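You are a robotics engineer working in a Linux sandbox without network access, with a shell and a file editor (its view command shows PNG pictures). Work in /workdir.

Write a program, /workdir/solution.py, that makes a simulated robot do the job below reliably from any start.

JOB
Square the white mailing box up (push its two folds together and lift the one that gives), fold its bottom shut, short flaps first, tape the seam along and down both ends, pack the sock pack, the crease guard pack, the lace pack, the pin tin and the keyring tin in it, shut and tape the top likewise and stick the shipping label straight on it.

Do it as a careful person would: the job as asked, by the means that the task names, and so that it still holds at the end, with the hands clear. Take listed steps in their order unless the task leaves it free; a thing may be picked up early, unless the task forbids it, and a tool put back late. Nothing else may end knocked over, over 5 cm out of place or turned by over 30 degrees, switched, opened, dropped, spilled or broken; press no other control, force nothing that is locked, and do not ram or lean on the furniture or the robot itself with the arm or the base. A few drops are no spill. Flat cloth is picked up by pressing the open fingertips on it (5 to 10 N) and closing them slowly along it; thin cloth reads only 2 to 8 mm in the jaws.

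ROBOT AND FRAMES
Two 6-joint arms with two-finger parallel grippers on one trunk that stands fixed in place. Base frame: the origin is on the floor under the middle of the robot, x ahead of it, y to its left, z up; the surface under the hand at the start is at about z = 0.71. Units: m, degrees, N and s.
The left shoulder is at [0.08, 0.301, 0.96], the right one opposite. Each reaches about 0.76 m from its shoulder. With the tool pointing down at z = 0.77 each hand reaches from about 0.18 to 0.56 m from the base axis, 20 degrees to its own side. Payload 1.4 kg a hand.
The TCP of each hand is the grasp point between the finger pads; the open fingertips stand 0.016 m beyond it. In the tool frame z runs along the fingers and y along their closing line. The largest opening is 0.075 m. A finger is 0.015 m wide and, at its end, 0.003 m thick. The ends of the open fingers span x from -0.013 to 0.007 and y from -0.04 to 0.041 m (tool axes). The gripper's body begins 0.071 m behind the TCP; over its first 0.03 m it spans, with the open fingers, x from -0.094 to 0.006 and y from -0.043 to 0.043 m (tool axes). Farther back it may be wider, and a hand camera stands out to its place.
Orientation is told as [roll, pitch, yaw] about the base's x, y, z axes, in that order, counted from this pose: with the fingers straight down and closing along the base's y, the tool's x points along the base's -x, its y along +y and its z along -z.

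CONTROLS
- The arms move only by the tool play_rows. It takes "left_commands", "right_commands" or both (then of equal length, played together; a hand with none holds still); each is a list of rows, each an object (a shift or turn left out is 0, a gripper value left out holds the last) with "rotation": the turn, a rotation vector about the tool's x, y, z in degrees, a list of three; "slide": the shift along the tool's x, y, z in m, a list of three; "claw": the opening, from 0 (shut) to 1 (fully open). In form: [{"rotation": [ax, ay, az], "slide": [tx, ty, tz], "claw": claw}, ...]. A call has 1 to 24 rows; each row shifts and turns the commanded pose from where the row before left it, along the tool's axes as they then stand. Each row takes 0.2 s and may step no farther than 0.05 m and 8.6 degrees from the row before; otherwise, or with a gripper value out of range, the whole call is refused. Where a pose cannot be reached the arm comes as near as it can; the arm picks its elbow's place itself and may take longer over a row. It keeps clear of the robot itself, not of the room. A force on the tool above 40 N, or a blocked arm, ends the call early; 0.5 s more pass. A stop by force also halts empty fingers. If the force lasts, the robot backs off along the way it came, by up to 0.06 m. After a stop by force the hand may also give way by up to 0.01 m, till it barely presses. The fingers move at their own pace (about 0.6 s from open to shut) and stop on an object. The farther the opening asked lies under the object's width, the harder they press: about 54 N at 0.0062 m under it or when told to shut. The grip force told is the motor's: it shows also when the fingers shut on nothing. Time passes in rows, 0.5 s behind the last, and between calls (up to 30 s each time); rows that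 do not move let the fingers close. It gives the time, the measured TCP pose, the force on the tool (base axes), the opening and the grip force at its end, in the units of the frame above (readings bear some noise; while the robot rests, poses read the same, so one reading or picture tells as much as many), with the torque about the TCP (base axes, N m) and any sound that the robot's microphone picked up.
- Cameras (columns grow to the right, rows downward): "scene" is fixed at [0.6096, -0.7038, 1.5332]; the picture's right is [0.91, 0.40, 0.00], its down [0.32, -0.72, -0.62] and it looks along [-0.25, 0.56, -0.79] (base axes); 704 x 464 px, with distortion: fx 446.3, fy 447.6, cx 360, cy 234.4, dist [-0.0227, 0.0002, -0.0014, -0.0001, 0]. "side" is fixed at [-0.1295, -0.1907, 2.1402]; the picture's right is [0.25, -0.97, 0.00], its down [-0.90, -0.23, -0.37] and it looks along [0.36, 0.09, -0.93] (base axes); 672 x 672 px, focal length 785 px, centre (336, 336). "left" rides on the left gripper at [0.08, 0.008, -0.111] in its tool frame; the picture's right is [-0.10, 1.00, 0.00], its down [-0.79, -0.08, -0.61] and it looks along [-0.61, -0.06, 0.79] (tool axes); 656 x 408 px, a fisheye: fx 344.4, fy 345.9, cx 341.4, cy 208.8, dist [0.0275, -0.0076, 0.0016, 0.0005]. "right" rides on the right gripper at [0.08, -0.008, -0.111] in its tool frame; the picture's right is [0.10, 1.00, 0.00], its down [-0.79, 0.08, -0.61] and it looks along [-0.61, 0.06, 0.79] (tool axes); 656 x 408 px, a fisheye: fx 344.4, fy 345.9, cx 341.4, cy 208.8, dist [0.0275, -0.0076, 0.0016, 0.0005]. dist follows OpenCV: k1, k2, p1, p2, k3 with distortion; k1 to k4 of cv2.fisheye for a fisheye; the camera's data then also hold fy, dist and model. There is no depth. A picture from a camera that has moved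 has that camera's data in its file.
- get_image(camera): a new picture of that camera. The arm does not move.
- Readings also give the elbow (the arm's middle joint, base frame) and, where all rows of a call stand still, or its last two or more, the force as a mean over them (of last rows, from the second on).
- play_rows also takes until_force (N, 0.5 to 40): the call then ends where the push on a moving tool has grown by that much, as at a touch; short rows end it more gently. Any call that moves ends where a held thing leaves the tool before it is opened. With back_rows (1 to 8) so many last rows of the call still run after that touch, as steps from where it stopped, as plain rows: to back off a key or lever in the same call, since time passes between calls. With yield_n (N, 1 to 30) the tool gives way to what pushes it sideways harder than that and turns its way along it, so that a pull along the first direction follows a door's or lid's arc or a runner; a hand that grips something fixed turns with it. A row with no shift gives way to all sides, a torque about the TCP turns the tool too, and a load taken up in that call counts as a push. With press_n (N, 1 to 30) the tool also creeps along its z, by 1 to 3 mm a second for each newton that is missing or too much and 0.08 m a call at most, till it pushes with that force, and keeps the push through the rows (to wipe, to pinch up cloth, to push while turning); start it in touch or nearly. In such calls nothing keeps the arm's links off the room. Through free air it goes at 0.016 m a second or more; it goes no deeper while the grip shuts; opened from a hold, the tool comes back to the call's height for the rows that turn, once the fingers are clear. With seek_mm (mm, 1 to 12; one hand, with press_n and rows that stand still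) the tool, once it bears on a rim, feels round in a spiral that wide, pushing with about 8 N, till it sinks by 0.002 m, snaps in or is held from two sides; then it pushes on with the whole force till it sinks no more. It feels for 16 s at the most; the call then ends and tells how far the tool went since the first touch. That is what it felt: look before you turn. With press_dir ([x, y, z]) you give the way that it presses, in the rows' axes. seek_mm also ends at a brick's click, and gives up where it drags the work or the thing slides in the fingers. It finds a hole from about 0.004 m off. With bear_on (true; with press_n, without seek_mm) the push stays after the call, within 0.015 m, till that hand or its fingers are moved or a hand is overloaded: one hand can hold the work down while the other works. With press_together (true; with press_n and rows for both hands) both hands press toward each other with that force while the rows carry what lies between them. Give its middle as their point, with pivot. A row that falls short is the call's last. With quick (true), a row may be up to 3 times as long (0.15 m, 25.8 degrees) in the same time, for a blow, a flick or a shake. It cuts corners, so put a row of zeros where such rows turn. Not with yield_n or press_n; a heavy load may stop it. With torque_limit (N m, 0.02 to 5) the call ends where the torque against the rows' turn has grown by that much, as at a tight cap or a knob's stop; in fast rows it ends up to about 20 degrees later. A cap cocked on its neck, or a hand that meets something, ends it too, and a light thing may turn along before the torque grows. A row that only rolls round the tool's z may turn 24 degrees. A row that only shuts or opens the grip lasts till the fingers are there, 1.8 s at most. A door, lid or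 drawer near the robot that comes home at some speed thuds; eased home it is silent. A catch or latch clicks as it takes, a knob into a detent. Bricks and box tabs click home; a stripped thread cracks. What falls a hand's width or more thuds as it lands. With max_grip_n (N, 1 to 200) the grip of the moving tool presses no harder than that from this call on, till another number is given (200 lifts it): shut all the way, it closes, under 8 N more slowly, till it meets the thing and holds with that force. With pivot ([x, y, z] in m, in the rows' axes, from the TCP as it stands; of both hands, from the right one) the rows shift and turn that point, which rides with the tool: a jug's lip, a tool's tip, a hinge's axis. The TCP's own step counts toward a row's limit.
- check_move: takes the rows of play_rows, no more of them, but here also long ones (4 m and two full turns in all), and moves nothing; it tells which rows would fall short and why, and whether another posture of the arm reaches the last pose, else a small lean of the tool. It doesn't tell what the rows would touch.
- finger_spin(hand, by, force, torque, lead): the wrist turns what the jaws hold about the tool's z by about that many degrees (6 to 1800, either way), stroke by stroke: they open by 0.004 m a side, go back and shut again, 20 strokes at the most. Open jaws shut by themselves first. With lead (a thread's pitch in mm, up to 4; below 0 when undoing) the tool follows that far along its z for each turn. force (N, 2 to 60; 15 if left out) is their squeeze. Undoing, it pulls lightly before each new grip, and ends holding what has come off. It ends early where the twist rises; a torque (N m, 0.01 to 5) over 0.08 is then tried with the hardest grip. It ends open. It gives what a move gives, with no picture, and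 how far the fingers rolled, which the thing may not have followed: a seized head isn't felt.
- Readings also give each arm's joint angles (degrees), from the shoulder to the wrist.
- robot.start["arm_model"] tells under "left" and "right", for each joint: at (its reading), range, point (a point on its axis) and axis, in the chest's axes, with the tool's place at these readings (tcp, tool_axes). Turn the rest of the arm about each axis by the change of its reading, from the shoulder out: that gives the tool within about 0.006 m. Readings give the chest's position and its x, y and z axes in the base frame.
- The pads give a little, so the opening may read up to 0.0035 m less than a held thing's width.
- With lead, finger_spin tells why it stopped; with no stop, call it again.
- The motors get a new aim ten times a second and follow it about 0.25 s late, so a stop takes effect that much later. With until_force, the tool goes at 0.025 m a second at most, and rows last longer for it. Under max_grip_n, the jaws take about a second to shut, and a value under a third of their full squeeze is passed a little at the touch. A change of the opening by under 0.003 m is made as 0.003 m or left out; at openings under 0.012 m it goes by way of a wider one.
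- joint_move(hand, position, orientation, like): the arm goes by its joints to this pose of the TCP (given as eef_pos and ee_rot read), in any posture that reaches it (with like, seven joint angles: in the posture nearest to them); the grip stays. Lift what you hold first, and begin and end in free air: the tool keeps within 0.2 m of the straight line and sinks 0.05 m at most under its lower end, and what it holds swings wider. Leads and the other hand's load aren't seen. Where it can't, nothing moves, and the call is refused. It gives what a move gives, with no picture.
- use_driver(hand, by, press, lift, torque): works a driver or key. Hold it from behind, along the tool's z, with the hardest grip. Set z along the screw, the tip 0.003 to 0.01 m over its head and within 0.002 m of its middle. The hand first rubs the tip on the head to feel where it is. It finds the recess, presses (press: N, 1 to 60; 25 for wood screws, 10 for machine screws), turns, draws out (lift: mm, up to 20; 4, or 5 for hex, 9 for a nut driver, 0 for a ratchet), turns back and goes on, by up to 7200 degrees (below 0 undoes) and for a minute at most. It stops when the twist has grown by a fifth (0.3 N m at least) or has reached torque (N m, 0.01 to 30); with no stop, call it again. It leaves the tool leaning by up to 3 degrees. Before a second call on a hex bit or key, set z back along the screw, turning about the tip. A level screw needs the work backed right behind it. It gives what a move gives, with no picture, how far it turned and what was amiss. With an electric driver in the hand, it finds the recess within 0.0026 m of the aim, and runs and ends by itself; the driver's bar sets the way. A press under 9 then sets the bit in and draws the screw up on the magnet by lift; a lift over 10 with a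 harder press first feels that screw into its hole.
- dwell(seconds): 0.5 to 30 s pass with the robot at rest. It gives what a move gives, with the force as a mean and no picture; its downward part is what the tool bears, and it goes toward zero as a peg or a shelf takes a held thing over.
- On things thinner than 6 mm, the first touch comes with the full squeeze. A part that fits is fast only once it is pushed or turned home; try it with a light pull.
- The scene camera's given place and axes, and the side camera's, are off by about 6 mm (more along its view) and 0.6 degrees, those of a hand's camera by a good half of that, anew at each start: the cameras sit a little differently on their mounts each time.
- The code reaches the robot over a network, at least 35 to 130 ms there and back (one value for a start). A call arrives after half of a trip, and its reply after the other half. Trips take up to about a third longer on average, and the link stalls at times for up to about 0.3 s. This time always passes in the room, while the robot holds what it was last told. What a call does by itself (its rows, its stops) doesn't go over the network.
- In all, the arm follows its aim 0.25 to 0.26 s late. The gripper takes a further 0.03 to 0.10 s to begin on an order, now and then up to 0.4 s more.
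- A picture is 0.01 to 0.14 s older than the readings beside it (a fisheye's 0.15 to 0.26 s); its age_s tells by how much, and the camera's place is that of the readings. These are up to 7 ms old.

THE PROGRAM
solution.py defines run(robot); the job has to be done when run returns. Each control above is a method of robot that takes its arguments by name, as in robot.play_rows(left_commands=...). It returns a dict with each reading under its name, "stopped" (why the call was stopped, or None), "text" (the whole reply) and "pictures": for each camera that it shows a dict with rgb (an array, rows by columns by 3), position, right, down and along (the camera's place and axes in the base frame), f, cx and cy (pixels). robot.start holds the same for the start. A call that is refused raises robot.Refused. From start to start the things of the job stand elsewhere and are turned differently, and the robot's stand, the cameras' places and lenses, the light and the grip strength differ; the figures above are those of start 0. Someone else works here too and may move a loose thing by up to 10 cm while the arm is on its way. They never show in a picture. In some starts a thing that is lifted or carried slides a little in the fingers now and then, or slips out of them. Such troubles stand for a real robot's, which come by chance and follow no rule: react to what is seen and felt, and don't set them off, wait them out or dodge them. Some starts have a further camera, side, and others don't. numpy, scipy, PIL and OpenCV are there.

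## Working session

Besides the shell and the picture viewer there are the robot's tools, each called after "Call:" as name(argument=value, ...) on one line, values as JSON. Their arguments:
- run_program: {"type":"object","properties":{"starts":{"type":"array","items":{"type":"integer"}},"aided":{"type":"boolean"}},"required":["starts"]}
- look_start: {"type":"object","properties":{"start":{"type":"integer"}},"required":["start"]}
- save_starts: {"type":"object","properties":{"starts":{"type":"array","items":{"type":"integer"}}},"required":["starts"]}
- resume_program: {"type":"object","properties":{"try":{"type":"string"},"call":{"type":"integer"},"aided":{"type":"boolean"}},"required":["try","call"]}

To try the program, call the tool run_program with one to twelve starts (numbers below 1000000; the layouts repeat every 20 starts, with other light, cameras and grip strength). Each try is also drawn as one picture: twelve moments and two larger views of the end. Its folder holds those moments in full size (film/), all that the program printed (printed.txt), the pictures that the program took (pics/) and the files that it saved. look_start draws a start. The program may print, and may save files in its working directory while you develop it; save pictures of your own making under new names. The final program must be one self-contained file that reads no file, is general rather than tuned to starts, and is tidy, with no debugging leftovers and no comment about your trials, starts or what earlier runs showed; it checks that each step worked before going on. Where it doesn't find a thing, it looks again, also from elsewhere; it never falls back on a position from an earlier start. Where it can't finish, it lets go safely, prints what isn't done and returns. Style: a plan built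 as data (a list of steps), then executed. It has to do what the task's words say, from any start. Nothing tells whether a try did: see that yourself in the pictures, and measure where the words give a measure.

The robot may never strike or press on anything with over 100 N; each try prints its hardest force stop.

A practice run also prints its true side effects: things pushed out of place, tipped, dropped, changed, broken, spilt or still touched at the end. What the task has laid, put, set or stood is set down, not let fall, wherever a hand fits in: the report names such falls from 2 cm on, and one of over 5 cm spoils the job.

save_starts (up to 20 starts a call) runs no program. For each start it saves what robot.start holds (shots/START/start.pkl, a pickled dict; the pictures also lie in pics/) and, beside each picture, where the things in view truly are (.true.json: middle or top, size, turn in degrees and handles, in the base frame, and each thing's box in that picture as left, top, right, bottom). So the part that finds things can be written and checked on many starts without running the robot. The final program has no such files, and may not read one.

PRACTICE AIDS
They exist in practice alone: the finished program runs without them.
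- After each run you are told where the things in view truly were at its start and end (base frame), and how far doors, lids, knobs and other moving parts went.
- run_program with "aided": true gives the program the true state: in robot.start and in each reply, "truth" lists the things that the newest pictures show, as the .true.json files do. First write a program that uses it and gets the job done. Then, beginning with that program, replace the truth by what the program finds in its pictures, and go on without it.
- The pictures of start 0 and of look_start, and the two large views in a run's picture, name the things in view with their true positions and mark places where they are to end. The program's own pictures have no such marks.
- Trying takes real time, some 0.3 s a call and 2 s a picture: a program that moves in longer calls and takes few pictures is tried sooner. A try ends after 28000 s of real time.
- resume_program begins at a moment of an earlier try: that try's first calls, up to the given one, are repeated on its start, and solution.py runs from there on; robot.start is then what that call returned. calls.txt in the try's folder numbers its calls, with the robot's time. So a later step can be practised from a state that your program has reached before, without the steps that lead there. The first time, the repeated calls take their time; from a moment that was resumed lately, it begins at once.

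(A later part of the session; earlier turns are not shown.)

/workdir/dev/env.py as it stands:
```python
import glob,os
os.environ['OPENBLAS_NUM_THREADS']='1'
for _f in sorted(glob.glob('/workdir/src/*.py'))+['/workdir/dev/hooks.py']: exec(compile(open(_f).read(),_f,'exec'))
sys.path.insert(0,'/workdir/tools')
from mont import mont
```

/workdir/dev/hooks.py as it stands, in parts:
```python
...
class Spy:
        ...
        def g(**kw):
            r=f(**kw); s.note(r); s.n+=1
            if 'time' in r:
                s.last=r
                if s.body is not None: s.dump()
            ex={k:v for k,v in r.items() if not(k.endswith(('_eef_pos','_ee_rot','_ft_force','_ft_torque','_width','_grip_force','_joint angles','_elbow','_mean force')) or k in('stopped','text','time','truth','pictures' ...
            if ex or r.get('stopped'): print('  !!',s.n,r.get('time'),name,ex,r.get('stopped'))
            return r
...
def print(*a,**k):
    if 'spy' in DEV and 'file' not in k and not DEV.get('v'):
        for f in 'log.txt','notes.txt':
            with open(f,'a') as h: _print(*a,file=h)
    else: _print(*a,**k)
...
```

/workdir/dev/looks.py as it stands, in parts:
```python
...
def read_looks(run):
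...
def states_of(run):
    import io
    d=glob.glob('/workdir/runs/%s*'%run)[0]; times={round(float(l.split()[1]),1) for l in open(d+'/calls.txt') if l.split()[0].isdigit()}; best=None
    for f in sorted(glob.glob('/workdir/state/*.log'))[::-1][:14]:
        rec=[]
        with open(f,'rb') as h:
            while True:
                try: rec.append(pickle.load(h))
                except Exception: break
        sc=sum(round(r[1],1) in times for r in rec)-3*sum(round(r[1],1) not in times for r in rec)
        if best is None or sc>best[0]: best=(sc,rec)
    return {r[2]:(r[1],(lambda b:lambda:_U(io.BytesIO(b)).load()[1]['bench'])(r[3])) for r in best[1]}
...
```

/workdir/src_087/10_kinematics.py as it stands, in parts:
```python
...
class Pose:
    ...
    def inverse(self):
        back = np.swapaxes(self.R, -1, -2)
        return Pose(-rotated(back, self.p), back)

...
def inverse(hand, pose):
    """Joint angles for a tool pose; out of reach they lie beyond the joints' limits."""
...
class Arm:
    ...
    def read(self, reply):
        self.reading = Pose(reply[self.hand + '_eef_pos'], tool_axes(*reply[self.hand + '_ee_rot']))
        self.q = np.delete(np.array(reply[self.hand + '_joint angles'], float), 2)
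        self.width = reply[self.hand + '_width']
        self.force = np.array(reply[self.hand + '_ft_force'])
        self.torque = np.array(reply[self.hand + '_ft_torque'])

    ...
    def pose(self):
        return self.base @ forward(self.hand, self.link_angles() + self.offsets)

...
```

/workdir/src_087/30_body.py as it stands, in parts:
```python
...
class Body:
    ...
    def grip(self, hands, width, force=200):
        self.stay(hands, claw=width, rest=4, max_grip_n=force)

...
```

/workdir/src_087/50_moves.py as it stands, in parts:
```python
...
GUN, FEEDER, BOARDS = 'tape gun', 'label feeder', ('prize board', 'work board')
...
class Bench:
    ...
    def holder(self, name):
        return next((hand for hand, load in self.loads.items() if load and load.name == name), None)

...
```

```bash
cd /workdir; cat > tools/lg.sh <<'EOF'
#!/bin/bash
# compact log: lg.sh run [from-pattern]
sed -e 's/== MARK //; s/ cpu [0-9]*//; s/_the_/_/g; s/^ *//' runs/$1/log.txt | grep -v '^touch\|^bent\|^laid\|^press' | awk -v p="${2:-.}" '$0~p{f=1} f' | cut -c1-${3:-150}
EOF
chmod +x tools/lg.sh; for s in 143 147 152; do echo "#### $s"; tools/lg.sh 087_start$s | tail -n +2 | awk '!s[$0]++' | head -48; done; echo "### 145";  tools/lg.sh 087_start145 'fold_short_top' | head -40
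```

```text
#### 143
draw_flat_box_to_work_spot#0 call 34 time 54.4
found box 0.413 -0.105 0.717 yaw 84.9 cor 178 top [ 1.  -0.1  0. ] 0,-0,0,0 0,-0,0,-0 off 4 mm 0.2 deg
square_box_up#0 call 53 time 79.6
square the box up: the fingertips slipped off the folds
found box 0.417 -0.110 0.717 yaw 85.8 cor 178 top [ 1.  -0.1  0. ] 0,0,0,0 -1,-0,0,0 off 6 mm 1.0 deg
square_box_up#1 call 83 time 117.3
found box 0.407 -0.147 0.717 yaw 88.3 cor 178 top [ 1. -0.  0.] 0,0,0,0 -0,-0,0,0 off 37 mm 2.5 deg
draw_flat_box_to_work_spot#0 call 117 time 159.0
found box 0.410 -0.113 0.717 yaw 82.8 cor 178 top [ 1.  -0.1  0. ] 0,0,0,0 -0,0,0,0 off 5 mm 2.0 deg
square_box_up#2 call 135 time 178.1
found box 0.425 -0.022 0.798 yaw 84.1 cor 86 top [ 1.  -0.1 -0. ] -0,0,0,0 1,0,0,0 off 3 mm 1.4 deg
turn_box_bottom_up#0 call 180 time 254.5
found box 0.414 -0.000 0.846 yaw 89.1 cor 91 top [ 0. -0. -1.] 1,0,0,0 -0,0,0,0 off 1 mm 1.0 deg
fold_short_bottom_flaps#0 call 200 time 298.2
found box 0.414 0.001 0.846 yaw 89.4 cor 90 top [-0. -0. -1.] 90,91,0,0 -0,0,0,0 off 1 mm 0.3 deg
fold_long_bottom_flaps#0 call 229 time 346.8
found box 0.421 0.001 0.847 yaw 84.3 cor 90 top [ 0. -0. -1.] 90,91,53,53 -0,0,0,0 off 7 mm 5.1 deg
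take_tape_gun_in_left_hand#0 call 257 time 399.1
found tape gun 0.552 -0.412 0.745 yaw 0.0 off 7 mm 0.0 deg
grip right [ 4.  0. -8.] pivot -0.6 spin 0.2
tape_left_half_of_bottom_seam#0 call 288 time 462.1
tape the left half of the bottom seam: the left hand cannot reach where it has to go
!! 291 468.7 play_rows {'heard': 'thud, thud'} None
found box 0.287 -0.008 0.841 yaw 107.8 cor 89 top [ 0.2 -0.  -1. ] 90,90,52,53 -0,0,0,0 off 135 mm 25.9 deg
set_box_on_work_spot#0 call 295 time 470.3
found box 0.333 0.018 0.843 yaw 90.7 cor 88 top [ 0.  0. -1.] 90,90,53,51 0,0,0,0 off 87 mm 8.7 deg
set_box_on_work_spot#1 call 314 time 505.0
found box 0.417 0.003 0.846 yaw 89.0 cor 92 top [ 0.  0. -1.] 90,90,53,51 0,1,0,0 off 5 mm 2.2 deg
take_tape_gun_in_left_hand#0 call 333 time 539.6
no truth for tape gun KeyError('red tape gun')
take the tape gun in the left hand: the right hand has missed the tape gun
take_tape_gun_in_left_hand#1 call 358 time 567.4
take_tape_gun_in_left_hand#2 call 381 time 590.6
take_tape_gun_in_left_hand#3 call 404 time 613.9
stopped call 429 time 640.0
#### 147
draw_flat_box_to_work_spot#0 call 34 time 53.5
found box 0.404 -0.158 0.717 yaw 98.8 cor 178 top [1.  0.2 0. ] 0,0,0,0 0,-0,0,0 off 6 mm 1.2 deg
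square_box_up#0 call 51 time 77.7
found box 0.373 -0.078 0.798 yaw 91.2 cor 86 top [1. 0. 0.] 1,0,-0,0 0,-0,0,0 off 21 mm 7.6 deg
turn_box_bottom_up#0 call 101 time 160.1
found box 0.426 -0.043 0.846 yaw 93.0 cor 81 top [ 0.  0. -1.] 0,-0,1,0 1,0,0,-0 off 11 mm 5.3 deg
set_box_on_work_spot#0 call 123 time 207.6
set the box on the work spot: the left hand cannot reach where it has to go
found box 0.426 -0.043 0.846 yaw 93.0 cor 81 top [ 0.  0. -1.] 0,-0,1,0 1,0,0,-0 off 0 mm 0.0 deg
set_box_on_work_spot#1 call 130 time 214.4
found box 0.426 -0.043 0.846 yaw 93.0 cor 81 top [ 0.  0. -1.] 0,-0,1,0 1,0,0,-0 off 0 mm 0.1 deg
set_box_on_work_spot#2 call 137 time 221.8
set_box_on_work_spot#3 call 144 time 227.8
stopped call 151 time 234.1
#### 152
draw_flat_box_to_work_spot#0 call 34 time 57.2
found box 0.309 0.034 0.717 yaw 90.1 cor 178 top [ 1.  0. -0.] 0,-0,0,0 0,-0,0,0 off 3 mm 0.2 deg
square_box_up#0 call 53 time 84.3
found box 0.306 0.129 0.798 yaw 90.9 cor 86 top [1. 0. 0.] 0,-0,0,0 0,0,0,0 off 5 mm 0.7 deg
turn_box_bottom_up#0 call 102 time 167.9
found box 0.339 -0.004 0.846 yaw 89.4 cor 91 top [-0. -0. -1.] -0,0,-2,0 0,-0,0,0 off 4 mm 0.7 deg
fold_short_bottom_flaps#0 call 126 time 216.4
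found box 0.341 -0.005 0.846 yaw 89.7 cor 90 top [-0. -0. -1.] 91,91,-2,0 0,-0,0,0 off 2 mm 0.4 deg
fold_long_bottom_flaps#0 call 158 time 270.7
found box 0.340 -0.004 0.846 yaw 89.1 cor 90 top [-0.  0. -1.] 91,91,53,52 0,-0,0,0 off 1 mm 0.6 deg
take_tape_gun_in_left_hand#0 call 187 time 326.9
found tape gun 0.340 -0.283 0.745 yaw 0.0 off 0 mm 0.0 deg
grip right [-19.  -1. -25.] pivot 1.3 spin -0.4
tape_left_half_of_bottom_seam#0 call 217 time 385.4
grip left [3. 1. 4.] pivot -0.9 spin -0.9
!! 250 448.2 play_rows {'heard': 'snap'} None
found box 0.340 -0.005 0.846 yaw 89.6 cor 89 top [ 0. -0. -1.] 91,91,90,90 0,-0,0,0 off 0 mm 0.5 deg
take_tape_gun_in_right_hand#0 call 259 time 466.8
grip left [  3.   0. -11.] pivot 4.1 spin -1.0
grip right [ 6. -3. -8.] pivot -1.5 spin -0.9
!! 292 543.8 play_rows {'heard': 'thud', 'stopped in row 3 (left hand)': 'the held thing left the tool; the commanded pose is now the measured one'} s
take the tape gun in the right hand: a move was cut short (stopped in row 3 (left hand): the held thing left the tool; the commanded pose is now the m
no truth for tape gun KeyError('red tape gun')
take_tape_gun_in_right_hand#1 call 300 time 553.0
take the tape gun in the right hand: the right hand has missed the tape gun
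take_tape_gun_in_right_hand#2 call 324 time 580.5
take_tape_gun_in_right_hand#3 call 348 time 607.9
stopped call 374 time 637.9
### 145
fold_short_top_flaps#0 call 663 time 1205.2
found box 0.346 -0.028 0.762 yaw 86.2 cor 92 top [0. 0. 1.] 91,64,1,-0 91,91,90,90 off 4 mm 0.7 deg
tuck_far_flap_over_short_ones#0 call 709 time 1274.2
found box 0.343 -0.028 0.762 yaw 87.9 cor 92 top [-0. -0.  1.] 91,82,1,27 90,91,90,90 off 3 mm 1.7 deg
set_box_on_work_spot#0 call 733 time 1321.8
found box 0.341 -0.031 0.762 yaw 86.0 cor 92 top [-0.  0.  1.] 91,81,1,27 90,91,90,90 off 24 mm 1.9 deg
set_box_on_work_spot#1 call 755 time 1360.5
found box 0.349 -0.032 0.762 yaw 85.3 cor 92 top [-0.  0.  1.] 91,81,1,26 90,91,90,90 off 17 mm 2.5 deg
fold_long_top_flaps#0 call 775 time 1395.6
found box 0.407 -0.045 0.762 yaw 80.1 cor 91 top [0. 0. 1.] 91,83,7,31 90,91,90,90 off 60 mm 5.3 deg
set_box_on_work_spot#0 call 805 time 1451.6
found box 0.394 -0.034 0.762 yaw 85.9 cor 91 top [ 0. -0.  1.] 91,83,7,31 90,91,90,90 off 29 mm 1.9 deg
set_box_on_work_spot#1 call 827 time 1491.3
found box 0.391 -0.032 0.762 yaw 86.3 cor 91 top [ 0. -0.  1.] 91,83,7,30 90,91,90,90 off 26 mm 1.5 deg
set_box_on_work_spot#2 call 849 time 1530.5
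found box 0.389 -0.033 0.762 yaw 86.0 cor 92 top [0. 0. 1.] 91,83,7,30 90,91,90,90 off 24 mm 1.8 deg
set_box_on_work_spot#3 call 871 time 1568.8
found box 0.385 -0.032 0.762 yaw 85.8 cor 92 top [ 0. -0.  1.] 91,83,7,30 90,91,90,90 off 20 mm 2.0 deg
fold_long_top_flaps#1 call 891 time 1604.4
found box 0.428 -0.041 0.762 yaw 89.2 cor 91 top [ 0. -0.  1.] 91,84,12,37 90,91,90,90 off 44 mm 3.4 deg
set_box_on_work_spot#0 call 918 time 1654.1
found box 0.421 -0.035 0.762 yaw 85.7 cor 91 top [ 0. -0.  1.] 91,84,12,37 90,91,90,90 off 56 mm 2.1 deg
set_box_on_work_spot#1 call 940 time 1694.5
found box 0.417 -0.034 0.762 yaw 86.2 cor 91 top [-0. -0.  1.] 91,84,12,37 90,90,90,90 off 52 mm 1.6 deg
set_box_on_work_spot#2 call 962 time 1734.0
found box 0.415 -0.033 0.762 yaw 86.2 cor 91 top [-0. -0.  1.] 91,84,12,37 90,90,90,90 off 50 mm 1.6 deg
set_box_on_work_spot#3 call 983 time 1770.5
found box 0.413 -0.032 0.762 yaw 86.5 cor 91 top [-0. -0.  1.] 91,84,12,37 90,90,90,90 off 48 mm 1.3 deg
stopped call 1006 time 1811.0
```

```bash
cd /workdir; sed -i 's/\[::-1\]\[:14\]/[::-1][:int(os.environ.get("LOGS",14))]/' dev/looks.py; cat > /tmp/a5.py <<'EOF'
exec(open('/workdir/dev/looks.py').read())
S=states_of('087_start152')
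for n in range(278,295):
    if n in S:
        b=S[n][1](); A=b.body.arms; h=b.holder(GUN); g=A[h].pose@b.loads[h].grip.inverse() if h else None
        print(n,S[n][0],h,b.gun_hold,*['%s w%.1f miss%s'%(k[0],a.width*1000,(a.miss*1000).round()) for k,a in A.items()],g and g.p.round(2),g and -g.R[2].round(2))
Ls=read_looks('087_start152'); ims=[]
for L in Ls:
    if 500<L['time']<560: print(L['kind'],L['name'],L['time']); ims+=[v.file for v in L['views']]
print(ims)
EOF
python3 /tmp/a5.py; grep -n "meet\|gripped" runs/087_start152/notes.txt | tail -8; cat tools/mont.py | head -20
```

```text
278 508.9 right 1 l w75.1 miss[ 1. -2.  1.] r w22.0 miss[ 2.  2. -5.] [ 0.49 -0.19  1.08] [ 0.25 -0.97 -0.02]
279 514.9 right 1 l w75.1 miss[-0. -1.  1.] r w0.0 miss[ -89. -305. -193.] [ 0.49 -0.19  1.08] [ 0.25 -0.97 -0.02]
280 515.9 right 1 l w75.1 miss[-1. -1.  0.] r w21.8 miss[ 2. -5.  2.] [0.45 0.06 1.13] [-0.87 -0.44 -0.22]
282 522.6 right 1 l w75.0 miss[-137.  347. -212.] r w21.8 miss[-0. -3.  1.] [0.46 0.07 1.13] [-0.88 -0.44 -0.2 ]
283 523.7 right 1 l w75.1 miss[ 1.  4. -6.] r w21.8 miss[-0. -2.  2.] [0.46 0.07 1.13] [-0.88 -0.44 -0.2 ]
284 524.9 right 1 l w75.1 miss[ 1.  3. -5.] r w21.8 miss[-0. -2.  2.] [0.46 0.07 1.13] [-0.88 -0.44 -0.2 ]
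285 526.6 right 1 l w75.1 miss[-36.  28.  38.] r w21.8 miss[-0. -2.  2.] [0.46 0.07 1.13] [-0.88 -0.44 -0.2 ]
286 528.4 right 1 l w75.1 miss[-0.  1. -1.] r w21.8 miss[-0. -2.  2.] [0.46 0.07 1.13] [-0.88 -0.44 -0.2 ]
287 530.0 left 2 l w49.9 miss[-0.  3. -4.] r w21.8 miss[2. 0. 4.] [0.46 0.07 1.13] [-0.87 -0.44 -0.2 ]
288 531.7 left 2 l w49.9 miss[ 3.  3. -9.] r w74.5 miss[ 14.  55. -22.] [0.46 0.07 1.12] [-0.87 -0.45 -0.2 ]
289 535.1 left 2 l w49.9 miss[ 3.  3. -9.] r w74.5 miss[137. 465.  77.] [0.46 0.07 1.12] [-0.87 -0.45 -0.2 ]
290 536.0 left 2 l w49.9 miss[ 3.  2. -9.] r w74.5 miss[ 1.  1. -1.] [0.46 0.07 1.12] [-0.87 -0.45 -0.2 ]
291 542.0 left 2 l w0.0 miss[ 182. -149.  299.] r w74.5 miss[-1.  1. -1.] [0.46 0.07 1.12] [-0.87 -0.45 -0.2 ]
292 543.8 left 2 l w49.9 miss[ 39. -10.  20.] r w74.5 miss[-2.  2. -1.] [0.39 0.13 1.02] [ 0.61 -0.76 -0.21]
293 545.0 left 2 l w0.0 miss[  5. -16.  20.] r w74.5 miss[-1.  2. -2.] [0.38 0.14 1.03] [ 0.74 -0.67 -0.  ]
294 545.8 left 2 l w0.0 miss[0. 0. 0.] r w74.5 miss[-1.  2. -2.] [0.38 0.14 1.03] [ 0.74 -0.67 -0.01]
grip right 515.9
find tape gun 553.0
find tape gun 555.7
['/workdir/runs/087_start152/pics/315_right.png', '/workdir/runs/087_start152/pics/335_right.png', '/workdir/runs/087_start152/pics/336_scene.png', '/workdir/runs/087_start152/pics/339_right.png', '/workdir/runs/087_start152/pics/340_scene.png']
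110:260 meet [   0.477   -0.182    1.089 -114.318   15.607   89.597] 0.8143
113:274 gripped right 0.022
114:278 meet [  0.449   0.063   1.129  -0.91  -60.     63.4  ] 0.6718
117:286 gripped left 0.0499
118:290 meet [  0.385   0.15    1.004 106.177  42.915  92.759] 0.3293
130:314 gripped right 0
141:338 gripped right 0
152:364 gripped right 0
import sys, cv2, numpy as np
def mont(files, out, cols=3, scale=1.0, label=True):
    ims=[]
    for f in files:
        im=cv2.imread(f) if isinstance(f,str) else f
        if im is None: continue
        im=cv2.resize(im,None,fx=scale,fy=scale,interpolation=cv2.INTER_AREA if scale<1 else cv2.INTER_CUBIC)
        if label and isinstance(f,str): cv2.putText(im,'/'.join(f.split('/')[-3:]),(4,14),0,0.45,(0,255,255),1)
        ims.append(im)
    h=max(i.shape[0] for i in ims); w=max(i.shape[1] for i in ims)
    rows=(len(ims)+cols-1)//cols
    M=np.zeros((rows*h,cols*w,3),np.uint8)
    for k,i in enumerate(ims):
        M[(k//cols)*h:(k//cols)*h+i.shape[0],(k%cols)*w:(k%cols)*w+i.shape[1]]=i
    cv2.imwrite(out,M)
if __name__=='__main__':
    mont(sys.argv[4:],sys.argv[1],int(sys.argv[2]),float(sys.argv[3]))
```

```bash
cd /workdir; python3 tools/mont.py /tmp/m.png 2 0.7 runs/087_start152/pics/315_right.png runs/087_start152/pics/336_scene.png $(ls runs/087_start143/pics/*scene.png | tail -1) $(ls runs/087_start145/pics/*scene.png | tail -1); grep -v "viewpoint\|sweep\|MARK" runs/087_start143/notes.txt | sed -n '/gripped left/,+3p' | head -5
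```

```text
284 gripped left 0.0218
tape the left half of the bottom seam: the left hand cannot reach where it has to go
  !! 291 468.7 play_rows {'heard': 'thud, thud'} None
295 found box 0.287 -0.008 0.841 yaw 107.8 cor 89 top [ 0.2 -0.  -1. ] 90,90,52,53 -0,0,0,0 off 135 mm 25.9 deg
```

View /tmp/m.png

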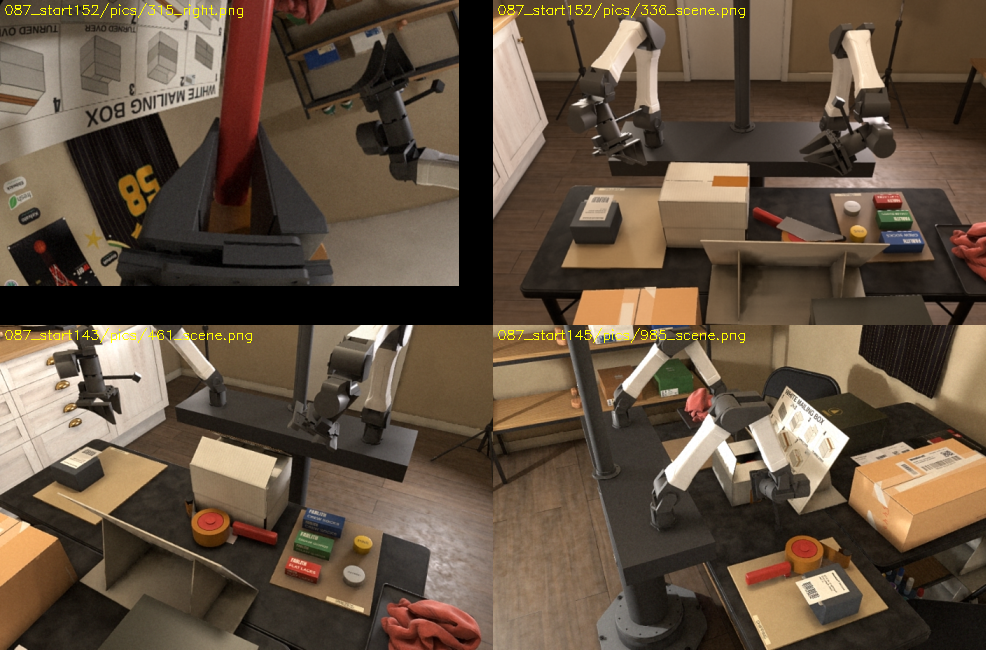

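```bash
cd /workdir; for s in 140 149 157 158; do echo "## $s"; tools/lg.sh 087_start$s | grep -v "^grip\|snap\|found tape\|found.*pack\|found.*tin" | sed 's/ call [0-9]* time.*//; s/found box//; s/top \[[^]]*\]//' | awk '/#[0-9]/{if(l)print l; l=$0; next}{l=l" |"$0}END{print l}' | grep -v "^take_tape.*#0$\|^put_tape.*#0$\|^pack.*#0$" | cut -c1-190; done; echo; awk '/MARK fold_the_long_top/{f++} f==1' runs/087_start145/notes.txt | grep sweep | awk 'NR%2==1' | head -9;  awk '/MARK fold_the_long_top/{f++} f==1' runs/087_start140/notes.txt | grep sweep
```

```text
## 140
find_things_on_table#0
draw_flat_box_to_work_spot#0 | 0.332 -0.048 0.717 yaw 94.4 cor 178  0,-0,0,0 0,-0,0,0 off 4 mm 0.4 deg
square_box_up#0 | 0.323 0.043 0.798 yaw 96.0 cor 86  1,0,0,0 0,0,0,0 off 2 mm 1.6 deg
turn_box_bottom_up#0 | 0.361 -0.001 0.846 yaw 90.2 cor 89  0,0,-0,0 1,0,0,0 off 5 mm 0.2 deg
fold_short_bottom_flaps#0 | 0.361 -0.001 0.846 yaw 90.0 cor 89  91,91,-0,0 1,0,0,0 off 0 mm 0.2 deg
fold_long_bottom_flaps#0 | 0.360 -0.000 0.846 yaw 88.3 cor 89  91,90,53,51 1,0,0,0 off 1 mm 1.7 deg
tape_left_half_of_bottom_seam#0 | 0.361 -0.001 0.847 yaw 88.3 cor 89  91,90,90,90 1,0,0,0 off 1 mm 0.1 deg
tape_right_half_of_bottom_seam#0 | 0.363 -0.000 0.847 yaw 88.8 cor 89  91,90,90,90 1,0,0,0 off 1 mm 0.5 deg
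tip_box_on_its_side#0 | 0.360 -0.004 0.798 yaw 88.7 cor 89  90,90,90,90 1,0,0,1 off 6 mm 1.3 deg
turn_box_top_up#0 | 0.353 0.001 0.762 yaw 89.3 cor 91  1,0,1,0 90,90,90,90 off 12 mm 0.8 deg
fold_short_top_flaps#0 | 0.353 0.001 0.762 yaw 89.3 cor 91  91,64,1,0 90,90,90,90 off 0 mm 0.1 deg
tuck_far_flap_over_short_ones#0 | 0.352 0.001 0.762 yaw 90.0 cor 91  91,82,1,27 90,90,90,90 off 1 mm 0.7 deg
fold_long_top_flaps#0 | 0.355 0.001 0.762 yaw 89.2 cor 91  91,88,52,53 90,90,90,90 off 3 mm 0.8 deg
tape_left_half_of_top_seam#0 | 0.357 0.001 0.762 yaw 90.0 cor 91  91,90,90,90 90,90,90,90 off 2 mm 0.8 deg
tape_right_half_of_top_seam#0 | 0.362 0.002 0.762 yaw 89.8 cor 91  91,90,90,90 90,90,90,90 off 5 mm 0.3 deg
take_label#0 |found label feeder 0.370 -0.512 0.791 yaw 0.0 off 0 mm 0.0 deg
stick_label_on#0 | 0.361 0.004 0.762 yaw 90.2 cor 91  91,90,90,90 90,90,90,90 off 2 mm 0.5 deg |label [  2. -50.   1.] -0.2401 0 |end |
## 149
find_things_on_table#0
draw_flat_box_to_work_spot#0 | 0.364 -0.018 0.717 yaw 95.8 cor 178  0,0,0,0 -0,0,-0,0 off 4 mm 0.2 deg
square_box_up#0 | 0.356 0.083 0.798 yaw 97.2 cor 86  -0,0,-1,0 -0,0,0,0 off 10 mm 1.4 deg
turn_box_bottom_up#0 | 0.367 0.002 0.846 yaw 88.9 cor 90  -0,0,0,0 -0,1,0,-1 off 3 mm 1.1 deg
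fold_short_bottom_flaps#0 | 0.367 0.002 0.846 yaw 89.1 cor 90  91,90,0,0 -0,1,0,-1 off 1 mm 0.2 deg
fold_long_bottom_flaps#0 | 0.371 0.002 0.846 yaw 87.5 cor 90  91,90,53,51 -0,1,0,-1 off 3 mm 1.7 deg
tape_left_half_of_bottom_seam#0 | 0.371 0.002 0.847 yaw 87.4 cor 90  91,91,90,90 -0,1,0,-1 off 0 mm 0.2 deg
tape_right_half_of_bottom_seam#0 | 0.372 0.002 0.847 yaw 87.9 cor 90  91,91,90,90 -0,1,0,-1 off 1 mm 0.5 deg
tip_box_on_its_side#0 | 0.358 0.002 0.798 yaw 88.4 cor 90  90,90,90,90 -0,1,0,-1 off 8 mm 1.7 deg
turn_box_top_up#0 | 0.348 0.002 0.762 yaw 90.2 cor 90  -0,1,1,0 90,90,90,90 off 17 mm 0.2 deg
fold_short_top_flaps#0 | 0.348 0.003 0.762 yaw 90.2 cor 90  91,64,1,0 90,90,90,90 off 0 mm 0.1 deg
tuck_far_flap_over_short_ones#0 | 0.348 0.003 0.762 yaw 90.3 cor 90  90,84,1,27 90,90,90,90 off 1 mm 0.2 deg
fold_long_top_flaps#0 | 0.351 0.004 0.762 yaw 89.4 cor 90  90,88,52,53 90,90,90,90 off 3 mm 0.9 deg
tape_left_half_of_top_seam#0 | 0.353 0.003 0.762 yaw 90.0 cor 90  90,90,90,90 90,90,90,90 off 2 mm 0.6 deg
tape_right_half_of_top_seam#0 | 0.353 0.003 0.762 yaw 90.1 cor 90  90,90,90,90 90,90,90,90 off 0 mm 0.1 deg
take_label#0 |found label feeder 0.470 -0.479 0.791 yaw -4.0 off 0 mm 0.0 deg
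stick_label_on#0 | 0.352 0.007 0.762 yaw 90.4 cor 90  90,90,90,90 90,90,90,90 off 4 mm 0.3 deg |label [  0. -50.   1.] -0.3799 0 |end |
## 157
find_things_on_table#0
draw_flat_box_to_work_spot#0 | 0.412 -0.003 0.717 yaw 96.5 cor 178  0,-0,0,0 0,-0,0,-0 off 2 mm 0.4 deg
square_box_up#0 | 0.404 0.083 0.798 yaw 98.3 cor 86  0,0,0,0 0,-0,0,0 off 4 mm 1.8 deg
turn_box_bottom_up#0 | 0.415 -0.001 0.846 yaw 90.8 cor 88  0,-0,0,0 0,0,0,0 off 1 mm 0.7 deg
fold_short_bottom_flaps#0 | 0.415 -0.002 0.846 yaw 90.6 cor 88  91,91,0,0 0,0,0,0 off 1 mm 0.2 deg
fold_long_bottom_flaps#0 | 0.418 -0.004 0.846 yaw 82.0 cor 90  91,90,53,53 0,0,0,0 off 3 mm 8.5 deg
set_box_on_work_spot#0 | 0.417 -0.002 0.846 yaw 90.1 cor 90  91,90,53,53 0,0,0,0 off 3 mm 0.1 deg
tape_left_half_of_bottom_seam#0 | 0.418 -0.002 0.846 yaw 90.1 cor 90  91,91,90,90 0,0,0,0 off 1 mm 0.1 deg
tape_right_half_of_bottom_seam#0 | 0.418 -0.003 0.847 yaw 90.3 cor 90  91,90,90,90 0,0,0,0 off 1 mm 0.2 deg
tip_box_on_its_side#0 | 0.389 -0.001 0.799 yaw 89.6 cor 90  90,90,90,90 0,-0,-1,0 off 26 mm 0.5 deg
turn_box_top_up#0 | 0.410 -0.002 0.762 yaw 91.6 cor 90  0,-0,1,-1 90,90,90,90 off 5 mm 1.6 deg
pack_crease_guard_pack#0 |packing crease guard pack [147.   -8.4   0.    0.    0.9  -0.   -5.2  -0.   10.    5.3] -0.2694
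pack_pin_tin#0 |packing pin tin [169.6  -1.6   0.4  -0.1   0.   -0.1 -14.4  -1.    3.   31.5] -0.2105
pack_keyring_tin#0 |packing keyring tin [-178.   -15.6   -0.1   -0.     0.4   -3.4  -18.9   -1.6    7.1   25.6] -0.3653
fold_short_top_flaps#0 | 0.407 -0.001 0.762 yaw 90.9 cor 90  91,64,1,-1 90,90,90,90 off 4 mm 0.7 deg
tuck_far_flap_over_short_ones#0 | 0.407 -0.001 0.762 yaw 91.2 cor 90  91,85,0,27 90,90,90,90 off 0 mm 0.3 deg
fold_long_top_flaps#0 | 0.412 0.000 0.762 yaw 88.9 cor 90  91,88,52,52 90,90,90,90 off 5 mm 2.3 deg
tape_left_half_of_top_seam#0 | 0.412 0.000 0.762 yaw 88.9 cor 90  91,90,90,90 90,90,90,90 off 0 mm 0.1 deg
tape_right_half_of_top_seam#0 | 0.412 0.000 0.762 yaw 88.9 cor 90  91,90,90,90 90,90,90,90 off 0 mm 0.0 deg
take_label#0 |found label feeder 0.524 -0.465 0.791 yaw -5.0 off 0 mm 0.0 deg
stick_label_on#0 | 0.411 0.003 0.762 yaw 89.0 cor 90  91,90,90,90 90,90,90,90 off 3 mm 0.1 deg |label [ -1. -47.   1.] -1.04 0 |end |
## 158
find_things_on_table#0
draw_flat_box_to_work_spot#0 | 0.354 0.050 0.717 yaw 99.8 cor 178  0,-0,0,0 0,-0,0,0 off 5 mm 0.2 deg
square_box_up#0 | 0.336 0.148 0.798 yaw 100.7 cor 86  0,0,0,0 0,0,-1,0 off 8 mm 0.9 deg
turn_box_bottom_up#0 | 0.368 0.000 0.846 yaw 91.6 cor 86  0,0,0,-1 0,0,0,0 off 3 mm 1.7 deg
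fold_short_bottom_flaps#0 | 0.370 -0.000 0.846 yaw 91.7 cor 88  94,94,-2,-2 0,0,0,0 off 2 mm 0.2 deg
fold_long_bottom_flaps#0 | 0.372 0.000 0.846 yaw 86.1 cor 89  91,91,53,53 0,0,0,0 off 3 mm 5.7 deg
tape_left_half_of_bottom_seam#0 | 0.373 -0.000 0.846 yaw 86.9 cor 88  91,90,90,90 0,0,0,0 off 1 mm 0.8 deg
tape_right_half_of_bottom_seam#0 | 0.373 -0.000 0.847 yaw 87.0 cor 88  91,90,90,90 0,0,1,0 off 0 mm 0.2 deg
tip_box_on_its_side#0 | 0.358 -0.003 0.798 yaw 88.4 cor 88  90,90,90,90 -0,0,1,1 off 7 mm 1.5 deg
turn_box_top_up#0 |clamp right [-112.   14.    1.   15.] -0.3852 | 0.361 0.000 0.762 yaw 87.4 cor 92  0,0,1,1 90,90,90,90 off 4 mm 2.7 deg
fold_short_top_flaps#0 | 0.361 0.000 0.762 yaw 87.4 cor 92  90,64,1,1 90,90,90,90 off 0 mm 0.1 deg
tuck_far_flap_over_short_ones#0 | 0.361 0.001 0.762 yaw 87.6 cor 92  90,81,1,27 90,90,90,90 off 1 mm 0.2 deg
fold_long_top_flaps#0 | 0.427 -0.012 0.762 yaw 72.0 cor 91  90,83,8,32 90,90,90,90 off 67 mm 15.6 deg
set_box_on_work_spot#0 | 0.399 -0.004 0.762 yaw 88.1 cor 91  90,83,8,32 90,90,90,90 off 35 mm 1.9 deg
set_box_on_work_spot#1 | 0.376 -0.001 0.762 yaw 88.6 cor 91  90,83,8,32 90,90,90,90 off 11 mm 1.4 deg
fold_long_top_flaps#1 | 0.387 -0.001 0.762 yaw 83.9 cor 91  90,88,53,53 90,90,90,90 off 11 mm 4.8 deg
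set_box_on_work_spot#0 | 0.379 -0.001 0.762 yaw 88.4 cor 91  90,88,52,53 90,90,90,90 off 14 mm 1.6 deg
tape_left_half_of_top_seam#0 | 0.380 -0.002 0.762 yaw 88.6 cor 91  90,90,90,90 90,90,90,90 off 1 mm 0.2 deg
tape_right_half_of_top_seam#0 | 0.380 -0.002 0.762 yaw 88.6 cor 91  90,90,90,90 90,90,90,90 off 0 mm 0.0 deg
take_label#0 |found label feeder 0.420 -0.412 0.791 yaw 0.0 off 0 mm 0.0 deg
stick_label_on#0 | 0.379 0.000 0.762 yaw 88.9 cor 91  90,90,90,90 90,90,90,90 off 2 mm 0.3 deg |label [ -0. -48.   1.] 0.09823 0 |end |

786 sweep 0.6 26.5 | 0 26 | 6 6
788 sweep 12.1 38 | 7 29 | 6.12 6.7
790 sweep 14.1 40 | 7 32 | 7.56 8.7
792 sweep 18.1 44 | 10 38 | 9.56 10.7
794 sweep 23 48.9 | 36 69 | 11.56 11.88
796 sweep 64 88 | 77 88 | 9.56 9.88
674 sweep 1 26.9 | -2 28 | 6 6
675 sweep 8 33.9 | 6 29 | 6.2 5.38
676 sweep 13.1 39 | 9 32 | 6.2 5.96
677 sweep 16.1 42 | 10 33 | 6.62 6.96
678 sweep 17.1 43 | 11 36 | 7.44 7.96
679 sweep 20.1 46 | 13 40 | 8.26 8.96
680 sweep 23 48.9 | 17 45 | 9.26 9.76
681 sweep 27 52.9 | 29 69 | 10.06 10.14
682 sweep 39 64.9 | 41 79 | 9.26 9.14
683 sweep 51 76.9 | 52 89 | 8.46 8.14
684 sweep 62 87.9 | 63 92 | 7.86 7.14
685 sweep 85 88 | 87 92 | 7.26 6.14
```

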